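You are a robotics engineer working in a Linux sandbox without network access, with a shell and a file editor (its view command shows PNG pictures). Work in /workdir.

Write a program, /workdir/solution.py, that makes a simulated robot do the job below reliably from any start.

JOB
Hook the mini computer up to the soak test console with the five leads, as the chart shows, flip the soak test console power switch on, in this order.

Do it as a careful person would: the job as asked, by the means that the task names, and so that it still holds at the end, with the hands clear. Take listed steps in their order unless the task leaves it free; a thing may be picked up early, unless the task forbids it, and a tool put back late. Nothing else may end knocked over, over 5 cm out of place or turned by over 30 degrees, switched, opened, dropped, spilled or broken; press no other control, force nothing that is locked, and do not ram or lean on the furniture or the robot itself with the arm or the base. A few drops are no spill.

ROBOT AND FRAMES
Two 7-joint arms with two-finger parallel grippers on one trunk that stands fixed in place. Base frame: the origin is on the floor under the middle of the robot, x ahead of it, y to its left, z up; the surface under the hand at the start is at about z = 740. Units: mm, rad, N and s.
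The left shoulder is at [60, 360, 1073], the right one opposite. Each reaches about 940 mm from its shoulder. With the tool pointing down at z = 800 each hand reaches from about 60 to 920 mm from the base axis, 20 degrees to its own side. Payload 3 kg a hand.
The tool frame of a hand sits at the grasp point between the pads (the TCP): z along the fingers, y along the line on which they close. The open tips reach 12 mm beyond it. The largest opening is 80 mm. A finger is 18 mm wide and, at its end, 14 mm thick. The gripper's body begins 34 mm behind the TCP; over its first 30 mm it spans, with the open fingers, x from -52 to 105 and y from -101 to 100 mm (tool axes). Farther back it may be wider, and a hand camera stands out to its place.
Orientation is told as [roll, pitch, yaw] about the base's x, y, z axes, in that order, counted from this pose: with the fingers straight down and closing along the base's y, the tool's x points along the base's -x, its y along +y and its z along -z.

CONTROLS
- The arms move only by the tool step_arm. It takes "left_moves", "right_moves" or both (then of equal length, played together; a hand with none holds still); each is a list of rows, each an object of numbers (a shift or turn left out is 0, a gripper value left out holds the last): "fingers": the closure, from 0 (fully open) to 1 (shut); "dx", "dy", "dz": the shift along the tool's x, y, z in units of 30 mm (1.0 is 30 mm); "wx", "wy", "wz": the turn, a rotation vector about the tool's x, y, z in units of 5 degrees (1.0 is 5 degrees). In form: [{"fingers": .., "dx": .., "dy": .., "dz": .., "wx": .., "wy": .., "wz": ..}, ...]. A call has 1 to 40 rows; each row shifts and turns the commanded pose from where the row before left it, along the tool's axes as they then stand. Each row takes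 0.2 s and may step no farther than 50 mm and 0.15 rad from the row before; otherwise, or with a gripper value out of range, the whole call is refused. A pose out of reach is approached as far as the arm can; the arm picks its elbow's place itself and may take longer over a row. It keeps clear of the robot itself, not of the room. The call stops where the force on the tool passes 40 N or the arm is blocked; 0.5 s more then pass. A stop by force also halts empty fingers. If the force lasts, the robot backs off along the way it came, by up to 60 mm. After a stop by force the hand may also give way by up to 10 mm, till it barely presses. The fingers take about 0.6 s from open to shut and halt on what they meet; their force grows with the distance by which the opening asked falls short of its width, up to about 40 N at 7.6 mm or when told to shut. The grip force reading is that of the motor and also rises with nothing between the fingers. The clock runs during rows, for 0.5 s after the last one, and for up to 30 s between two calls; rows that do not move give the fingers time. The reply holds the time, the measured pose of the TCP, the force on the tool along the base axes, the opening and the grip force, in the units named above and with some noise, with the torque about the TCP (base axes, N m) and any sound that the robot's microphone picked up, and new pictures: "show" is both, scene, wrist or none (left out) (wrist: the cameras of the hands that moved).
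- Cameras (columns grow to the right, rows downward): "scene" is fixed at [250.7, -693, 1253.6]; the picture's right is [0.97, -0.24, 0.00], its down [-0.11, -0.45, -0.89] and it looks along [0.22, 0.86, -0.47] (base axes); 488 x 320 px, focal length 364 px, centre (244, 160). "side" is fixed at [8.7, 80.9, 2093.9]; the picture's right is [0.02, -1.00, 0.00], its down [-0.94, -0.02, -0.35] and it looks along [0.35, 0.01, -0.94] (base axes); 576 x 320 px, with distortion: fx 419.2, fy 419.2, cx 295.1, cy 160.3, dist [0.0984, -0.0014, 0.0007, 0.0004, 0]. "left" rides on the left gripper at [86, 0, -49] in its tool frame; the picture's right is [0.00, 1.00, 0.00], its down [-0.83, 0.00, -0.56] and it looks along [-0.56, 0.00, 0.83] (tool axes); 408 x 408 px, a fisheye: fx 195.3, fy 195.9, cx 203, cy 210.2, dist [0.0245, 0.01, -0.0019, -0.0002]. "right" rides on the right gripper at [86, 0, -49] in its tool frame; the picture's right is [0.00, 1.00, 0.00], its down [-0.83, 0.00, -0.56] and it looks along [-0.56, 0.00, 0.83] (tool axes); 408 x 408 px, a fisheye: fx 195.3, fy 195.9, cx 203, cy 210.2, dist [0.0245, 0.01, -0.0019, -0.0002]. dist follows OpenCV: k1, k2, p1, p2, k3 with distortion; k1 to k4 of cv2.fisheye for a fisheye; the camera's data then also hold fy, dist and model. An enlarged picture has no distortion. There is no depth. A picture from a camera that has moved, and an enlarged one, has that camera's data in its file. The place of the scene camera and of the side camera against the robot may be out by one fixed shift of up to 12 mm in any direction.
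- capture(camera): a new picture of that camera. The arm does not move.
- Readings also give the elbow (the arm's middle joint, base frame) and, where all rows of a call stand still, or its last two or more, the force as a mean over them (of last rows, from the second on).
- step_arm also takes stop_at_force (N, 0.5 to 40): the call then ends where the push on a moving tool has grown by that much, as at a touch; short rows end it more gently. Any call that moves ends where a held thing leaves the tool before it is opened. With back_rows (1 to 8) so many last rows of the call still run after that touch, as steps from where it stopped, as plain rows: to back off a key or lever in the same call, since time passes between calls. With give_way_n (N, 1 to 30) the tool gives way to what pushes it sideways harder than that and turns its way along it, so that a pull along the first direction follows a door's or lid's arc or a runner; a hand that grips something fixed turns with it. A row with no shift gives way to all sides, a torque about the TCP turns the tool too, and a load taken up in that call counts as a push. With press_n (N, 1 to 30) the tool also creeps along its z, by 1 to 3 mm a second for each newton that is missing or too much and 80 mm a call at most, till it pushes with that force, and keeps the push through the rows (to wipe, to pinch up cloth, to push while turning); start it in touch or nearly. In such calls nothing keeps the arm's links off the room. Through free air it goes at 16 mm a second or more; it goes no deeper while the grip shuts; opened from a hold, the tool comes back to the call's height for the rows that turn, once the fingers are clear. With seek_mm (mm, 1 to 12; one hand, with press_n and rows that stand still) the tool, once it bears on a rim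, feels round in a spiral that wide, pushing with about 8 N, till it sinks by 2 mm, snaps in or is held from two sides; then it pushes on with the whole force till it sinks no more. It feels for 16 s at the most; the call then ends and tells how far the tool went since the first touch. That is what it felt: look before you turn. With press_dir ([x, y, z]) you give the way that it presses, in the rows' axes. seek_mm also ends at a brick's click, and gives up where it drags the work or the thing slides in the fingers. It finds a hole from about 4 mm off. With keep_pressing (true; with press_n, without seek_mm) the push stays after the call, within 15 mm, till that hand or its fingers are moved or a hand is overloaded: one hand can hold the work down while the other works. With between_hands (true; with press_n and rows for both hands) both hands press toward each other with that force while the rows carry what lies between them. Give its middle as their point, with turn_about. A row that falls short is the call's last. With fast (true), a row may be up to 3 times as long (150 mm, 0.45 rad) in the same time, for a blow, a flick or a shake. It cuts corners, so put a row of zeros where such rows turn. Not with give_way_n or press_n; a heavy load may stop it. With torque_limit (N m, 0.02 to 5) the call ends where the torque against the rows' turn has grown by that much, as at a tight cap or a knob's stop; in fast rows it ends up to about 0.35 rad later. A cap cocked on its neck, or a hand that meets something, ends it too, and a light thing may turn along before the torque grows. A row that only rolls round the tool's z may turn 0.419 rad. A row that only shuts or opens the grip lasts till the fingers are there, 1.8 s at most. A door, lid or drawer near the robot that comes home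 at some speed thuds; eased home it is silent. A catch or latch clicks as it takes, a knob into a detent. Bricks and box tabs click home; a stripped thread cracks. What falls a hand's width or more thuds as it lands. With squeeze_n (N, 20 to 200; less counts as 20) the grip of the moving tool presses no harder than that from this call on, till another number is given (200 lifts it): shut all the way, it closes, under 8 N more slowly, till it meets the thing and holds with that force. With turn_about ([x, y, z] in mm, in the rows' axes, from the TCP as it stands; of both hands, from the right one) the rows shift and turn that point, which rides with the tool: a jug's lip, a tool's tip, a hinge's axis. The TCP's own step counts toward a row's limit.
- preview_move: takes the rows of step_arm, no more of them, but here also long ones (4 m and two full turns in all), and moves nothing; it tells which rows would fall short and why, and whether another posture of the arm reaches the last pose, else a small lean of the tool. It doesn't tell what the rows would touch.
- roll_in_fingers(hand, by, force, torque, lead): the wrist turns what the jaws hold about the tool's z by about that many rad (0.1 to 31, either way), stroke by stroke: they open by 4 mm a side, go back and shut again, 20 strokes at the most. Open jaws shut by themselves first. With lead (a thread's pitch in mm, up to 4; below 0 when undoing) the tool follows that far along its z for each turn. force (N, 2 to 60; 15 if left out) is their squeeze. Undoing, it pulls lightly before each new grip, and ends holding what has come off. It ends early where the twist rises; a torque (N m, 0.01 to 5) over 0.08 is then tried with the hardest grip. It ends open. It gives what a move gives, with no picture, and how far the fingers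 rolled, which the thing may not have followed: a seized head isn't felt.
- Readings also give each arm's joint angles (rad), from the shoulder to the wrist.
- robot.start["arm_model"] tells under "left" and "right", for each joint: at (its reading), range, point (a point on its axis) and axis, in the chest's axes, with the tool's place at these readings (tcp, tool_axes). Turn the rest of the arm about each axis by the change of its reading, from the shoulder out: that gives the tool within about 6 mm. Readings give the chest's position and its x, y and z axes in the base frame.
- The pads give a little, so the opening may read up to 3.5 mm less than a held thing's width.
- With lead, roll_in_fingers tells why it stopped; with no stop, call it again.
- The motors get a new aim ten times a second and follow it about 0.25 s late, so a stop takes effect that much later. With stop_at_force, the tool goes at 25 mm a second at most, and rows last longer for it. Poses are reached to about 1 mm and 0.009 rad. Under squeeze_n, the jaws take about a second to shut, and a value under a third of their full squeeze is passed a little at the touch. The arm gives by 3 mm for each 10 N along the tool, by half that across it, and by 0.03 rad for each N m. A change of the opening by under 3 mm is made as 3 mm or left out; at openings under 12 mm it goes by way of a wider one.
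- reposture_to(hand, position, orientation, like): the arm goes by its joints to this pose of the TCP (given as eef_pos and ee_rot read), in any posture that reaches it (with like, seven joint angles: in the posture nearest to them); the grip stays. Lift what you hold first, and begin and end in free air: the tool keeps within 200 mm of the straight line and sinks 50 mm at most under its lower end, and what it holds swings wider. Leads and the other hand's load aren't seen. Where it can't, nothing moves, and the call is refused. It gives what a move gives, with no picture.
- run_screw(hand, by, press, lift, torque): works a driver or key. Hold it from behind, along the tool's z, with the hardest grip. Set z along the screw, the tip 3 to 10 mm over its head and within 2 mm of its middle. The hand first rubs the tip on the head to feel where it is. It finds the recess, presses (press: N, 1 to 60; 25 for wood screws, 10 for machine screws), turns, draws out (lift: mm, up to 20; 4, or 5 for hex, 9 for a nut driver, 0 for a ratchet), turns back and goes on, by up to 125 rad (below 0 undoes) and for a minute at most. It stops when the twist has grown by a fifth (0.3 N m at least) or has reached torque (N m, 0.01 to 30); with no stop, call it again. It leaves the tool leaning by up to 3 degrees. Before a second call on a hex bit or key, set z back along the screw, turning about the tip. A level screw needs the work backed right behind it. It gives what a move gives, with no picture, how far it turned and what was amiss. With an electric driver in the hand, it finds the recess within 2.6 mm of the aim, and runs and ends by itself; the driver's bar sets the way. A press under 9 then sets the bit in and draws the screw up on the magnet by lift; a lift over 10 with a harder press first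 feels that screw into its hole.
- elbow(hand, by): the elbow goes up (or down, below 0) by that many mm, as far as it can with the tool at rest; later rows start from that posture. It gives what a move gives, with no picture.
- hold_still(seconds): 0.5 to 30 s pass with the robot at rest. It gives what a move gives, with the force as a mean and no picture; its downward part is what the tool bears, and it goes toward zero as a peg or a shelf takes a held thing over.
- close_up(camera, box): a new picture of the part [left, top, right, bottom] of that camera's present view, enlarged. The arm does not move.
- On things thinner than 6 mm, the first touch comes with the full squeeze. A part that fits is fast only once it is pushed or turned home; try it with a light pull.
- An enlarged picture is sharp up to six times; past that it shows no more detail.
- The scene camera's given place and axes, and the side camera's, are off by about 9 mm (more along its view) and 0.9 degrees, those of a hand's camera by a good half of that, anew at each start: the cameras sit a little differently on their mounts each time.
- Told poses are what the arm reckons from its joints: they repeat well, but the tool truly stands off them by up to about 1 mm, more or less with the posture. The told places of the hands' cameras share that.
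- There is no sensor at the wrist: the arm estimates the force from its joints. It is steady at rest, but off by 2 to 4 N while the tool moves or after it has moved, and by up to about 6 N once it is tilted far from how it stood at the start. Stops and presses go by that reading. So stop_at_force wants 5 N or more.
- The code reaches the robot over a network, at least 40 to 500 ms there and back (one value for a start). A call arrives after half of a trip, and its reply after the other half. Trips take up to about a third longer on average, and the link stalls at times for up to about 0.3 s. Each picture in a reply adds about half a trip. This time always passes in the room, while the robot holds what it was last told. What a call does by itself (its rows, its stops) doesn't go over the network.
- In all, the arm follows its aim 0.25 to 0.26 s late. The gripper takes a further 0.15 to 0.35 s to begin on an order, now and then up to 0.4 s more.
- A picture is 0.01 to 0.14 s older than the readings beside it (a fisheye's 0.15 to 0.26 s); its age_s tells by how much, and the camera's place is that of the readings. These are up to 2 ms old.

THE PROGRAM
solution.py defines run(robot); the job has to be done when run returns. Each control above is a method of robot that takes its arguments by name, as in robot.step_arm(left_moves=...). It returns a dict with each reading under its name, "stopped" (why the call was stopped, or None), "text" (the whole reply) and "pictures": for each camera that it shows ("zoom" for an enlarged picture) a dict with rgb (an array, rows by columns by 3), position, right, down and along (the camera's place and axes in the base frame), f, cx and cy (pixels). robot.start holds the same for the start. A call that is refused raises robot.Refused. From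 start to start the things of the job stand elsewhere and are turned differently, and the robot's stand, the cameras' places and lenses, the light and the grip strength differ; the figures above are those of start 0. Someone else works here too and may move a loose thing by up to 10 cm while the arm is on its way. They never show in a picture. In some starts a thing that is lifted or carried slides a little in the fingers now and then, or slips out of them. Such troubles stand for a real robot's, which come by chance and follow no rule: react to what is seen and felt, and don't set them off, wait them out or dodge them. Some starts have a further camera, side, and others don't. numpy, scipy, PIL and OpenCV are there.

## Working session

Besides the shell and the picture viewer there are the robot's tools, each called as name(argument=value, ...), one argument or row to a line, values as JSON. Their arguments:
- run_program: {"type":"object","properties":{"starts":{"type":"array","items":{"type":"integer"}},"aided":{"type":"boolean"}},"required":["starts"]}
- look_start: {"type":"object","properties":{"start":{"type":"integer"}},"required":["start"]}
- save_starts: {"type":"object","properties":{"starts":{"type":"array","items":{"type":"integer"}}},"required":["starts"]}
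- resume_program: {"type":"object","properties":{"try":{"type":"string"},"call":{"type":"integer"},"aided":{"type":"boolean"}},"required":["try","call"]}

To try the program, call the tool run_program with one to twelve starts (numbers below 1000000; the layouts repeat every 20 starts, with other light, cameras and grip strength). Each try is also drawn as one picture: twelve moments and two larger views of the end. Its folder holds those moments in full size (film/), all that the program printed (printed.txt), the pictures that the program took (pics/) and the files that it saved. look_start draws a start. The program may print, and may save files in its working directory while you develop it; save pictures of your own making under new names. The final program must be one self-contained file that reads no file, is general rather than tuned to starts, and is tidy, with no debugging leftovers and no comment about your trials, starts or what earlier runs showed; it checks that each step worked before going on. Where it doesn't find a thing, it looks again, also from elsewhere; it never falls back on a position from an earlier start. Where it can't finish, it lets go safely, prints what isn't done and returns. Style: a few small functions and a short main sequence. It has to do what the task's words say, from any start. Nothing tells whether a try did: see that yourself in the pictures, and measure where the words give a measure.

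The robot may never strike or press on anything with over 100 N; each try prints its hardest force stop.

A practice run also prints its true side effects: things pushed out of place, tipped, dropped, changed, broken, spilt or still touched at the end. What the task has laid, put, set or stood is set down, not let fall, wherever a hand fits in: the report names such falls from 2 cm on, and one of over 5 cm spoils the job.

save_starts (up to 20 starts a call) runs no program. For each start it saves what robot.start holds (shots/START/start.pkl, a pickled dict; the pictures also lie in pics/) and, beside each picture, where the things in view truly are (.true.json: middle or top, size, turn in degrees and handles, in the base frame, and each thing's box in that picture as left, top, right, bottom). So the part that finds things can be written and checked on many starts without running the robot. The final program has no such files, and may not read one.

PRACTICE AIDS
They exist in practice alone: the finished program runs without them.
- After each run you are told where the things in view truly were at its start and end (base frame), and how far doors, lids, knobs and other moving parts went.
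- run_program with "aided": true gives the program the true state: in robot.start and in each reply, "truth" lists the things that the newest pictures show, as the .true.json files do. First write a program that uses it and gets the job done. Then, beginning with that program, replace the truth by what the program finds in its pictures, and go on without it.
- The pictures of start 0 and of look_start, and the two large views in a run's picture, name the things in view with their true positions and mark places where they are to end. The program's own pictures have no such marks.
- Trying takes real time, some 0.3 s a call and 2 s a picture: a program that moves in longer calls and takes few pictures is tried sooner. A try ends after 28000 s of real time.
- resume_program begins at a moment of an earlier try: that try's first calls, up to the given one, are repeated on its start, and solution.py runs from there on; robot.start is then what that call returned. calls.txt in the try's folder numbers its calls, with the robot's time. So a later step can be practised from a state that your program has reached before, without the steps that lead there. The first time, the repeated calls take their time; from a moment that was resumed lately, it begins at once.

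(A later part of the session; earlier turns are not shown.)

```bash
cd /workdir; cat dev/util.py; cat dev/ba.py; cat dev/stats.py; cat dev/lg.sh; cat dev/mont.py; cat solution.py | tail -60
```

```text
import sys; sys.path.insert(0,'/workdir/dev')
from base import *
from mont import mont
import glob
def L(f): return pickle.load(open(f,'rb'))
def rect(pic, o, eu, ev, ur, vr, s):
    u=np.arange(ur[0],ur[1],1/s); v=np.arange(vr[0],vr[1],1/s)
    P=np.array(o,float)+u[None,:,None]*np.array(eu,float)+v[:,None,None]*np.array(ev,float)
    m=project(pic,P).astype(np.float32)
    return cv2.remap(np.ascontiguousarray(pic['rgb'][:,:,::-1]),m[...,0],m[...,1],cv2.INTER_CUBIC)
def grid(im, ur, vr, s, step=10, col=(255,0,255)):
    o=im.copy()
    for u in np.arange(np.ceil(ur[0]/step)*step,ur[1],step):
        x=int(round((u-ur[0])*s)); cv2.line(o,(x,0),(x,o.shape[0]),col,1)
    for v in np.arange(np.ceil(vr[0]/step)*step,vr[1],step):
        y=int(round((v-vr[0])*s)); cv2.line(o,(0,y),(o.shape[1],y),col,1)
    o=cv2.addWeighted(o,0.3,im,0.7,0)
    for u in np.arange(np.ceil(ur[0]/step/2)*step*2,ur[1],step*2):
        cv2.putText(o,f'{u:g}',(int((u-ur[0])*s)+1,10),0,0.35,(0,0,255),1)
    for v in np.arange(np.ceil(vr[0]/step)*step,vr[1],step):
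        cv2.putText(o,f'{v:g}',(1,int((v-vr[0])*s)-1),0,0.35,(0,0,255),1)
    return o
from util import *
from scipy.optimize import least_squares
from scipy import ndimage as ndi
R='runs/005_start0/'
CT=np.array([86,0,-49.]); 
M={'right':dict(u=np.array([0,35.5,69.5,103.5,138.5,172.5]),sz=[(16,6),(7,7),(13,9.5),(13,9.5),(14,6),(5,5)],pose=[494,95,778,-0.04]),
   'left':dict(u=np.array([0,33,68,102,135,165,193.]),sz=[(7,7),(16,6),(14,6),(14,6),(13,9.5),(5,5),(5,5)],pose=[497,363,780,0])}
def frame(pose):
    c,s=np.cos(pose[3]),np.sin(pose[3])
    return np.array(pose[:3]),np.array([s,-c,0]),np.array([0,0,-1.]),np.array([c,s,0])
def corrected(pic,cal):
    A=np.array([pic['right'],pic['down'],pic['along']])
    p=dict(pic); p['position']=pic['position']+cal[:3]@A
    A2=Rot.from_rotvec(cal[3:]).as_matrix().T@A
    p['right'],p['down'],p['along']=A2
    return p
def blobs(pic,pose,S=4):
    o,eu,ev,n=frame(pose); ur,vr=(-40,230),(-20,20)
    g=cv2.cvtColor(rect(pic,o,eu,ev,ur,vr,S),cv2.COLOR_BGR2GRAY).astype(np.float32)
    g=cv2.GaussianBlur(g,(0,0),0.8)
    bg=cv2.morphologyEx(g,cv2.MORPH_CLOSE,np.ones((14*S+1,5*S+1)))
    d=1-g/np.maximum(bg,1)
    n_,lab,st,ce=cv2.connectedComponentsWithStats((d>0.3).astype(np.uint8))
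    out=[]
    for i in range(1,n_):
        x,y,w,h,a=st[i]
        if 3<w/S<22 and 3<h/S<14 and a/(w*h)>0.68:
            sl=(slice(max(0,y-6),y+h+6),slice(max(0,x-6),x+w+6))
            dd=d[sl]; top=np.median(dd[lab[sl]==i]); wt=np.clip((dd/top-0.35)/0.3,0,1)*cv2.dilate((lab[sl]==i).astype(np.uint8),np.ones((7,7)))
            cy,cx=ndi.center_of_mass(wt)
            u,v=(cx+sl[1].start)/S+ur[0],(cy+sl[0].start)/S+vr[0]
            out.append((u,v,wt.sum(1).max()/S,wt.sum(0).max()/S,project(pic,o+u*eu+v*ev)))
    return out
for h in ['right','left']:
    m=M[h]; pose=np.array(m['pose'],float); cal=np.zeros(6); U=m['u'].copy()
    pics=[L(R+f'{h}z{k}.pkl') for k in range(12)]
    for it in range(3):
        obs=[]
        for k,p in enumerate(pics):
            B=blobs(corrected(p,cal),pose)
            best=(0,)
            for b in B:
                for j in range(len(U)):
                    du,dv=b[0]-U[j],b[1]
                    if abs(du)>(20 if it==0 else 5): continue
                    mm=[(jj,bb) for jj in range(len(U)) for bb in B if abs(bb[0]-U[jj]-du)<(5 if it==0 else 2) and abs(bb[1]-dv)<3 and abs(bb[2]-m['sz'][jj][0])<2.5 and abs(bb[3]-m['sz'][jj][1])<2]
                    if len(mm)>best[0]: best=(len(mm),mm)
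            if best[0]>=3: obs+=[(k,j,b) for j,b in best[1]]
        def res(x):
            o,eu,ev,n=frame(x[:4]); u=np.r_[0,x[10:]]
            r=[]
            for k,j,b in obs:
                p=corrected(pics[k],x[4:10]); P=o+u[j]*eu
                r+=list((project(p,P)-b[4])/p['f']*((P-p['position'])@p['along']))
            return np.r_[r,x[4:7]/50,x[7:10]/0.1]
        s=least_squares(res,np.r_[pose,cal,U[1:]],loss='soft_l1',f_scale=0.3,x_scale='jac')
        pose,cal,U=s.x[:4],s.x[4:10],np.r_[0,s.x[10:]]
    np.set_printoptions(precision=2,suppress=True,linewidth=150)
    print(h,len(obs),pose[:3],np.degrees(pose[3]),cal[:3],np.degrees(cal[3:]),U)
    r=res(s.x)[:-6].reshape(-1,2)
    for k in range(12):
        rr=r[[i for i,o in enumerate(obs) if o[0]==k]]
        if len(rr): print('  ',k,len(rr),rr.mean(0),rr.std(0))
    for j in range(len(U)): print('   size',j,np.median([o[2][2:4] for o in obs if o[1]==j],0))
    pickle.dump((pose,cal,U),open(f'dev/ba_{h}.pkl','wb'))
from util import *
import json
ims=[]
OUT={}
for s in range(20):
    T={}
    for c in ['side','scene','left','right']:
        for t in json.load(open(f'shots/{s}/pics/000_{c}.true.json'))['things']: T[(t['name'],tuple(t['centre']))]=t
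    sw=[t for t in T.values() if 'switch' in t['name']][0]
    p=L(f'shots/{s}/start.pkl')['pictures']['left']
    im=rect(p,[0,0,814],[1,0,0],[0,1,0],(350,850),(-100,600),1)
    g=cv2.cvtColor(im,cv2.COLOR_BGR2GRAY)
    m=(g<0.55*np.percentile(g,70)).astype(np.uint8)
    m=cv2.morphologyEx(cv2.morphologyEx(m,cv2.MORPH_OPEN,np.ones((15,15))),cv2.MORPH_CLOSE,np.ones((3,3)))
    best=(-1e9,)
    for a in np.arange(-12,12.1,1):
        k=np.zeros((300,220),np.float32)
        cv2.fillPoly(k,[np.int32(cv2.boxPoints(((110,150),(180,264),a)))],-1); cv2.fillPoly(k,[np.int32(cv2.boxPoints(((110,150),(160,244),a)))],1)
        r=cv2.filter2D(m.astype(np.float32)-0.3,-1,k); _,v,_,loc=cv2.minMaxLoc(r)
        if v>best[0]: best=(v,loc,a)
    pc=np.array([best[1][0]+350,best[1][1]-100]); a=np.radians(best[2])
    ax=np.array(sw['axis'][:2]); n=np.array([ax[1],-ax[0]]); c=np.array(sw['centre'][:2])
    o=f'{s:2d} sw {c} pc-sw {pc-c} {best[2]:4.0f} |'
    for col in ['black','yellow','red','green','blue']:
        pl=sorted([t['centre'] for t in T.values() if t['name'].startswith(col) and 'plug' in t['name']],key=lambda c:-c[1])
        l,r=np.array(pl[0][:2]),np.array(pl[-1][:2])
        n2=np.array([np.cos(a),np.sin(a)]); u2=np.array([-n2[1],n2[0]])
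        o+=f' {col[:3]} {(pc-l)@n2-80:4.0f}{(l-pc)@u2-122:5.0f},{(c-r)@n-28:4.0f}{(c-r)@ax-57:5.0f} |'
    print(o)
R=${1:-$(ls -d /workdir/runs/* | tail -1)}; grep -v '^ left\|^ right' $R/log.txt | sed 's/  */ /g; s/ q \[[^]]*\]//; s/ T \[[^]]*\]//; s/stopped in row . (\w* hand): the force on the tool/S/; s/ by as much as was asked; the c//; s/ \[\]$//' | cut -c1-${2:-230}
import sys, cv2, numpy as np, pickle
def load(f):
    if f.endswith('.pkl'):
        return pickle.load(open(f,'rb'))['rgb'][:,:,::-1].copy()
    return cv2.imread(f)
def mont(ims, cols, out, scale=1.0, labels=None):
    ims=[cv2.resize(i,None,fx=scale,fy=scale,interpolation=cv2.INTER_CUBIC if scale>1 else cv2.INTER_AREA) for i in ims]
    H=max(i.shape[0] for i in ims); W=max(i.shape[1] for i in ims)
    rows=(len(ims)+cols-1)//cols
    o=np.zeros((rows*H,cols*W,3),np.uint8)
    for k,i in enumerate(ims):
        y,x=k//cols*H,k%cols*W
        o[y:y+i.shape[0],x:x+i.shape[1]]=i
        if labels: cv2.putText(o,str(labels[k]),(x+3,y+13),0,0.45,(255,0,255),1)
    cv2.imwrite(out,o)
if __name__=='__main__':
    fs=sys.argv[4:]
    mont([load(f) for f in fs],int(sys.argv[2]),sys.argv[1],float(sys.argv[3]),[f.split('/')[-1][:-4] for f in fs])

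def solve(m, chest, Q, P, A, iters, pull=0.5):
    lo, hi = np.array(m['range']).T
    for i in range(iters):
        p, a, pts, axs = fk(m, chest, Q)
        e = np.c_[(P - p) / 300, Rot.from_matrix(A @ a.transpose(0, 2, 1)).as_rotvec()]
        J = np.concatenate([np.cross(axs, p[:, None] - pts) / 300, axs], 2).transpose(0, 2, 1)
        g = pull * (np.exp((lo - Q) / 0.25) - np.exp((Q - hi) / 0.25)) * (i < iters - 4)
        dq = g + (J.transpose(0, 2, 1) @ np.linalg.solve(J @ J.transpose(0, 2, 1) + 1e-3 * np.eye(6), e[..., None] - J @ g[..., None]))[..., 0]
        Q = np.clip(Q + dq / np.maximum(1, np.abs(dq).max(1, keepdims=True) / 0.4), lo, hi)
    return Q, np.abs(e).max(1) < 3e-3, np.minimum(Q - lo, hi - Q).min(1), pts


MODEL = {}


def jump(A, p, rpy, like, iters=30):
    m = MODEL[A.h]
    Q, ok, mg, _ = solve(m, MODEL['chest'], np.array([like], float), np.array(p, float), rot_of(rpy), iters)
    try:
        A.b.last = A.r.reposture_to(hand=A.h, position=[float(v) for v in p], orientation=[float(v) for v in rpy], like=[float(v) for v in Q[0]])
        A.p, A.R = np.array(p, float), rot_of(rpy)
        A.report(f'jump {np.round(Q[0], 2)} {ok[0]} {mg[0]:.2f}')
    except A.r.Refused as e:
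        log('refused', np.round(Q[0], 2), e)


def chain(A, p, rpy):
    p0, r0 = A.p, rpy_of(A.R)
    p, rpy = np.array(p, float), np.array(rpy, float)
    n = int(max(1, np.ceil(np.linalg.norm(p - p0) / 80), np.ceil(np.abs(rpy - r0).max() / 0.55)))
    for i in range(1, n + 1):
        jump(A, p0 + (p - p0) * i / n, r0 + (rpy - r0) * i / n, A.rd('joint angles'))


MODEL.update({'left': {'at': [0.01955, -0.35622, 0.00663, 2.35846, 0.00349, 1.14075, 0.02426], 'range': [[-2.86234, 2.86234], [-1.72788, 1.72788], [-2.86234, 2.86234], [0.10472, 3.03687], [-2.86234, 2.86234], [-0.57596, 3.12414], [-3.64774, 2.07694]], 'point': [[60.0, 360.0, 0.0], [60.0, 360.0, 0.0], [-50.2, 362.1, 296.2], [27.1, 360.1, 324.9], [410.3, 350.5, 239.3], [410.3, 350.5, 239.3], [498.1, 348.3, 132.2]], 'axis': [[0.0, 0.0, -1.0], [0.0195, 0.9998, 0.0], [0.3487, -0.0068, -0.9372], [0.0256, 0.9997, 0.0023], [-0.9081, 0.0223, 0.4182], [0.0242, 0.9997, -0.0008], [0.0015, 0.0008, 1.0]], 'slides': [False, False, False, False, False, False, False], 'tcp': [498.0, 348.2, 32.2], 'tool_axes': [[-1.0, -0.0001, 0.0015], [-0.0001, 1.0, -0.0008], [-0.0015, -0.0008, -1.0]]}, 'right': {'at': [0.31189, -0.20787, 0.11764, 2.18952, 0.02548, 1.1596, 0.41609], 'range': [[-2.86234, 2.86234], [-1.72788, 1.72788], [-2.86234, 2.86234], [0.10472, 3.03687], [-2.86234, 2.86234], [-0.57596, 3.12414], [-3.64774, 2.07694]], 'point': [[60.0, -360.0, 0.0], [60.0, -360.0, 0.0], [-2.1, -380.0, 309.2], [71.2, -346.2, 326.1], [422.4, -188.6, 247.9], [422.4, -188.6, 247.9], [502.8, -153.1, 140.8]], 'axis': [[0.0, 0.0, 1.0], [-0.3069, 0.9518, 0.0], [-0.1965, -0.0633, 0.9785], [-0.414, 0.91, -0.0242], [0.838, 0.3706, -0.4005], [-0.4047, 0.9144, -0.0008], [-0.0004, -0.0011, -1.0]], 'slides': [False, False, False, False, False, False, False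], 'tcp': [502.8, -153.2, 40.8], 'tool_axes': [[-1.0, -0.0007, 0.0004], [-0.0007, 1.0, -0.0011], [-0.0004, -0.0011, -1.0]]}}, chest=np.array([0, 0, 1073.]))


def run(robot):
    b = Bot(robot)
    b.last = robot.hold_still(seconds=0.5)
    A = Arm(b, 'left')
    A.p, A.R = np.array([440., 261, 790]), rot_of([0, -.17, 0])
    def tr():
        r = robot.capture(camera='left')
        log('    ', [(t['centre'], t['yaw'], t.get('tilt'), t.get('size')) for t in r['truth'] if 'computer' in t['name'] or ('blue usb plug' in t['name'] and t['centre'][1] > 100)])
    A.move([463, 261, 793], [0, -.17, 0])
    b.zoom('left', [169, 250, 237, 318], 'prez')
    for x in np.arange(467, 496, 1.5):
        r = A.move([x, 261, 793], tail=2, tag=f'IN {x}')
        if r['stopped']:
            break
    tr()
    b.zoom('left', [169, 250, 237, 318], 'inz')
    b.zoom('left', [135, 215, 271, 351], 'inzz')
    A.move(A.p + [-1, 0, 0], tail=2, tag='back')
    for i in range(8):
        r = A.move(A.p + [-1.5, 0, 0], tail=2, tag='pull')
    log(r['text'])
    tr()
```

View /workdir/start0/pics/000_scene.png

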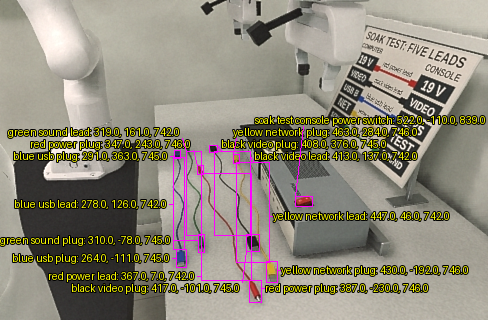

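```bash
cd /workdir; python dev/mont.py v/a.png 3 1.3 runs/004_start{2,4,6}/left_over.pkl runs/004_start{2,4,6}/right_over.pkl; python dev/stats.py 2>/dev/null || (cd dev; python -c "print(1)"); cat shots/0/pics/000_side.true.json | head -c 2500
```

```text
 0 sw [ 522. -110.] pc-sw [ 48. 342.]   -1 | bla   84   19,  77  -62 | yel   28  -72,  61   29 | red  143 -115, 102   68 | gre  165   42, 185  -81 | blu  201    4, 230  -46 |
 1 sw [ 566. -127.] pc-sw [ 46. 391.]    7 | bla   26   31,  69 -113 | yel   85  -40,  92  -36 | red  101 -107, 202   19 | gre  127   49, 182 -122 | blu  164   84, 221 -157 |
 2 sw [ 520. -177.] pc-sw [ 49. 380.]    0 | bla   58  -37,  31  -52 | yel   85 -127,  54   35 | red  121  -34, 118  -56 | gre  192   59, 187 -152 | blu  193  -77, 214  -18 |
 3 sw [606.  -8.] pc-sw [ 55. 403.]    3 | bla   43  -50,  35  -46 | yel   61 -136, 145   24 | red  124 -165,  47   63 | gre  156  -90, 103   -4 | blu  201 -112, 205   27 |
 4 sw [662. -68.] pc-sw [ 55. 390.]   -2 | bla   45    5,  21 -107 | yel   89  -27,  86  -65 | red   72  -92,  53   -8 | gre  178    9, 175 -102 | blu  225 -113, 181   14 |
 5 sw [ 620. -162.] pc-sw [ 24. 396.]   -1 | bla   28    5, 146 -110 | yel   45 -138,  46   23 | red   78  -58, 114  -38 | gre  154  -35, 183  -55 | blu  197  -36, 226  -56 |
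 6 sw [ 600. -183.] pc-sw [ 75. 375.]    0 | bla   42    9,  39  -84 | yel   98 -101, 142   14 | red  152 -129,  61   42 | gre  179  -91, 174   20 | blu  242  -84, 207   12 |
 7 sw [504. -59.] pc-sw [ 50. 346.]   -1 | bla   36   -6,  60  -47 | yel   11 -106, -10   43 | red   81   -3, 108  -50 | gre   54   89,  92 -145 | blu  193  -42, 217   -6 |
 8 sw [ 521. -113.] pc-sw [ 31. 385.]    0 | bla   25  -28,  47  -58 | yel   63 -130, 158   37 | red  121   12, 120 -100 | gre  151  -18, 176  -64 | blu  209    6, 220  -91 |
 9 sw [ 602. -126.] pc-sw [ 55. 399.]    4 | bla   32  -12,  38  -78 | yel   95 -147,  66   65 | red  214  -91, 205   26 | gre  136 -105, 171   32 | blu   80   43, 109 -125 |
10 sw [ 505. -116.] pc-sw [ 63. 404.]   -5 | bla   60   -9,  45 -104 | yel   95 -166, 104   49 | red  144  -71,  84  -55 | gre  100  -14, 167 -111 | blu  213 -166, 168   45 |
11 sw [606. -68.] pc-sw [ 50. 411.]    7 | bla   26  -26,  50  -72 | yel   67  -94,  74   -4 | red   57   28, 116 -124 | gre  221 -100, 184   25 | blu  179  -10, 168  -83 |
12 sw [527. -70.] pc-sw [ 38. 419.]    2 | bla   63  -67, 176  -63 | yel   91 -159,  68   42 | red  128 -129, 238    0 | gre  198 -135, 149   12 | blu  148  -17, 193 -117 |
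13 sw [ 520. -231.] pc-sw [ 40. 405.]    4 | bla   76    4,  24 -114 | yel   91 -116,  95   22 | red  118  -97,  48   -9 | gre  168  -93, 220   -1 | blu  216   -6, 169 -104 |
14 sw [627. -67.] pc-sw [ 27. 417.]    5 | bla   49   -8,  58  -99 | yel  133 -138, 149   40 | red   94   16, 133 -118 | gre  123   36, 213 -138 | blu  195 -135, 209   40 |
15 sw [ 632. -125.] pc-sw [ 28. 412.]    1 | bla   81  -27,  77  -89 | yel   88 -115, 185  -15 | red  130  -46, 144  -72 | gre  119   60,  42 -186 | blu  188  -42, 249  -70 |
16 sw [ 519. -155.] pc-sw [ 59. 380.]   -1 | bla   40  -74,  41  -12 | yel   92 -163,  89   77 | red  140  -86, 118   -3 | gre  131   -8, 164  -81 | blu  230  -83, 176  -10 |
17 sw [ 525. -167.] pc-sw [ 34. 388.]   -3 | bla   45  -94, 130  -20 | yel   72 -164, 165   48 | red  146 -145,  62   14 | gre  101   72, 163 -183 | blu  199 -125, 241    4 |
18 sw [ 573. -120.] pc-sw [ 56. 390.]   -1 | bla   55   -1,  61  -99 | yel   85  -94,  89   -9 | red  198 -110, 126  -12 | gre  120   55, 188 -172 | blu  205  -77, 227  -41 |
19 sw [ 613. -153.] pc-sw [ 56. 389.]   -4 | bla   44   -5,  68  -90 | yel   99  -96,  61   -3 | red  130 -203,  70   94 | gre  179 -147, 168   51 | blu  235  -69, 207  -32 |
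{"time_s": 0.0, "things": [{"name": "red power lead", "centre": [367.0, 7.0, 742.0], "corners": [[349.0, 221.0, 746.0], [349.0, 221.0, 746.0], [386.0, -208.0, 746.0], [386.0, -208.0, 746.0]], "top_z": 746.0, "box": [254, 198, 380, 209]}, {"name": "red power plug", "centre": [347.0, 243.0, 746.0], "size": [12.0, 12.0, 50.0], "yaw": 5.0, "tilt": 90, "foot_top_z": [740.0, 752.0], "box": [239, 206, 254, 210]}, {"name": "red power plug", "centre": [387.0, -230.0, 746.0], "size": [12.0, 12.0, 50.0], "yaw": -175.0, "tilt": 90, "foot_top_z": [740.0, 752.0], "box": [380, 196, 395, 200]}, {"name": "black video lead", "centre": [413.0, 137.0, 742.0], "corners": [[408.0, 352.0, 745.0], [408.0, 352.0, 745.0], [417.0, -78.0, 745.0], [417.0, -78.0, 745.0]], "top_z": 745.0, "box": [215, 186, 341, 195]}, {"name": "black video plug", "centre": [408.0, 376.0, 745.0], "size": [21.0, 11.0, 51.0], "yaw": 1.0, "tilt": 90, "foot_top_z": [740.0, 751.0], "box": [200, 187, 215, 194]}, {"name": "black video plug", "centre": [417.0, -101.0, 745.0], "size": [21.0, 11.0, 51.0], "yaw": -180.0, "tilt": 90, "foot_top_z": [740.0, 751.0], "box": [341, 186, 356, 193]}, {"name": "blue usb lead", "centre": [278.0, 126.0, 742.0], "corners": [[290.0, 340.0, 745.0], [266.0, -89.0, 745.0], [266.0, -89.0, 745.0], [290.0, 340.0, 745.0]], "top_z": 745.0, "box": [216, 224, 346, 236]}, {"name": "blue usb plug", "centre": [291.0, 363.0, 745.0], "size": [17.0, 10.0, 49.0], "yaw": -3.0, "tilt": 90, "foot_top_z": [740.0, 750.0], "box": [201, 222, 216, 228]}, {"name": "blue usb plug", "centre": [264.0, -111.0, 745.0], "size": [17.0, 10.0, 49.0], "yaw": 177.0, "tilt": 90, "foot_top_z": [740.0, 750.0], "box": [346, 231, 361, 238]}, {"name": "yellow network lead", "centre": [447.0, 46.0, 742.0], "corners": [[462.0, 260.0, 746.0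], [433.0, -169.0, 746.0], [433.0, -169.0, 746.0], [462.0, 260.0, 746.0]], "top_z": 746.0, "box": [243, 175, 368, 187]}, {"name": "yellow network plug", "centre": [463.0, 284.0, 746.0], "size": [15.0, 13.0, 51.0], "yaw": -4.0, "tilt": 90, "foot_top_z": [740.0, 753.0], "box": [228, 172, 243, 178]}, {"name": "yellow network plug", "centre": [430.0, -192.0, 746.0], "size": [15.0, 13.0, 51.0], "yaw": 174.0, "tilt": 90, "foot_top_z": [740.0, 753.0], "box": [368, 183, 384, 188]}, {"name": "green sound lead", "centre": [319.0, 161.0, 742.0], "corners": [[327.0, 376.0, 745.0], [327.0, 376.0, 745.0], [311.0, -54.0, 745.0], [311.0, -54.0, 745.0]], "top_z": 745.0, "box": [206, 212, 335, 223]}, {"nam
```

View /workdir/v/a.png

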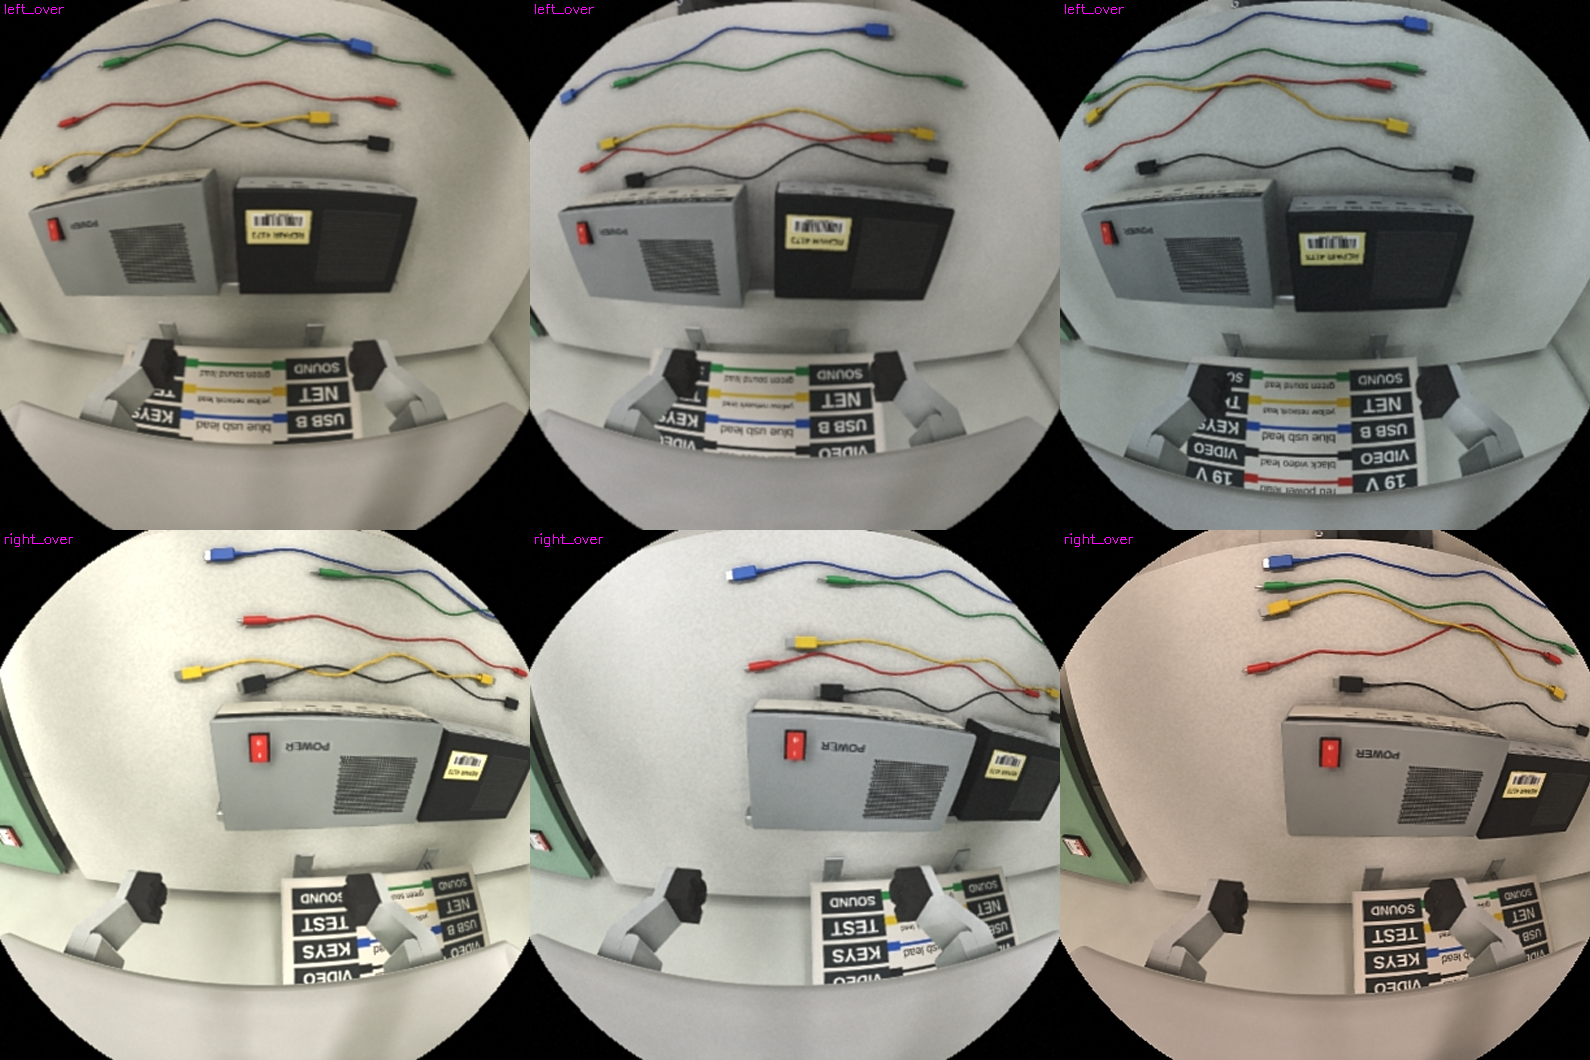

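```bash
cd /workdir; ls runs/007_start0/*.pkl runs/009_start0/*.pkl runs/006_start0/*.pkl runs/003_start0/*.pkl| xargs -n1 basename | tr '\n' ' '; python dev/mont.py v/a.png 4 1 runs/007_start0/{pre,prez,down,held0z,held1z}.pkl runs/009_start0/{prez,inz,inzz}.pkl; tail -25 runs/009_start0/log.txt | cut -c1-200
```

```text
black.pkl g1.pkl g1z.pkl g1zz.pkl g2.pkl g2z.pkl g2zz.pkl green.pkl l2.pkl l3.pkl lyellow.pkl lz0.pkl lz1.pkl lz2.pkl lz3.pkl down.pkl held0.pkl held0z.pkl held1.pkl held1z.pkl held1zz.pkl pre.pkl prez.pkl scene.pkl side.pkl down.pkl held0.pkl held0z.pkl held1.pkl held1z.pkl held1zz.pkl pre.pkl prez.pkl scene.pkl side.pkl inz.pkl inzz.pkl prez.pkl pull left t 62.7 pos [467.  260.  792.6] err [ 0.4 -1.  -0.4] [0.002 0.02  0.004] F [-2.6 -0.9  0.8] T [-0.12 -0.53  0.02] w 16.0 40.1 q [-0.17  0.56  0.63  2.28  2.14 -0.44 -1.86]  []
time: 62.7
left_eef_pos: [467.0, 260.0, 792.6]
left_ee_rot: [0.002, -0.15, 0.004]
left_contact_force: [-2.6, -0.9, 0.8]
left_mean force: [-2.71, -0.46, 0.65]
left_torque: [-0.12, -0.53, 0.02]
left_grip_width: 16.0
left_finger_force: 40.1
left_joint angles: [-0.173, 0.555, 0.627, 2.276, 2.145, -0.443, -1.861]
left_elbow: [287.9, 351.2, 1306.1]
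right_eef_pos: [450.6, -349.1, 1099.9]
right_ee_rot: [0.0, 0.002, 0.0]
right_contact_force: [1.1, -0.5, -0.7]
right_mean force: [0.88, -0.4, -0.75]
right_torque: [0.09, -0.04, 0.11]
right_grip_width: 80.0
right_finger_force: 0.1
right_joint angles: [0.152, -0.51, -0.112, 2.499, -0.061, 1.15, 0.079]
right_elbow: [-20.0, -381.9, 1389.1]
left joints allow a turn about the tool's z of: [1.92, -4.538]
chest position: [-0.1, 0.0, 1073.1]
chest axes: [[1.0, 0.0, 0.0], [0.0, 1.0, 0.0], [0.0, 0.0, 1.0]]
stops so far: 1, the hardest at 40 N
     [([471.0, 260.0, 782.0], -90.0, 90, [17.0, 10.0, 49.0]), ([579.0, 268.0, 777.0], -90.0, 0, [244.0, 160.0, 74.0])]
```

View /workdir/v/a.png

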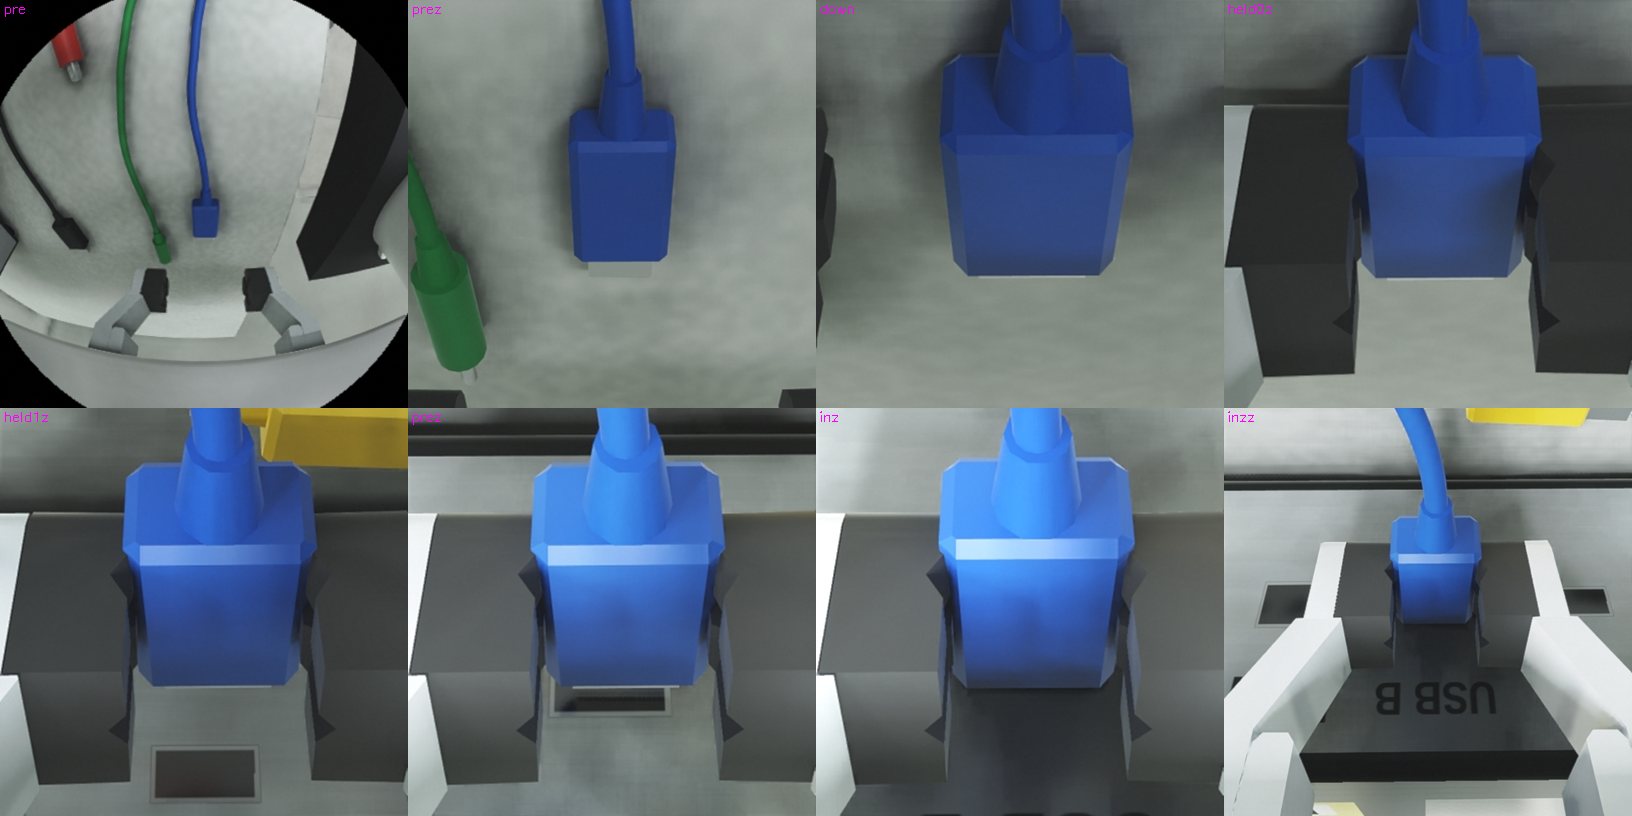

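```bash
cd /workdir
python dev/mont.py v/a.png 3 1.3 runs/003_start0/{g1,g1z,g1zz,g2,g2z,g2zz}.pkl
```

```text
(no output)
```

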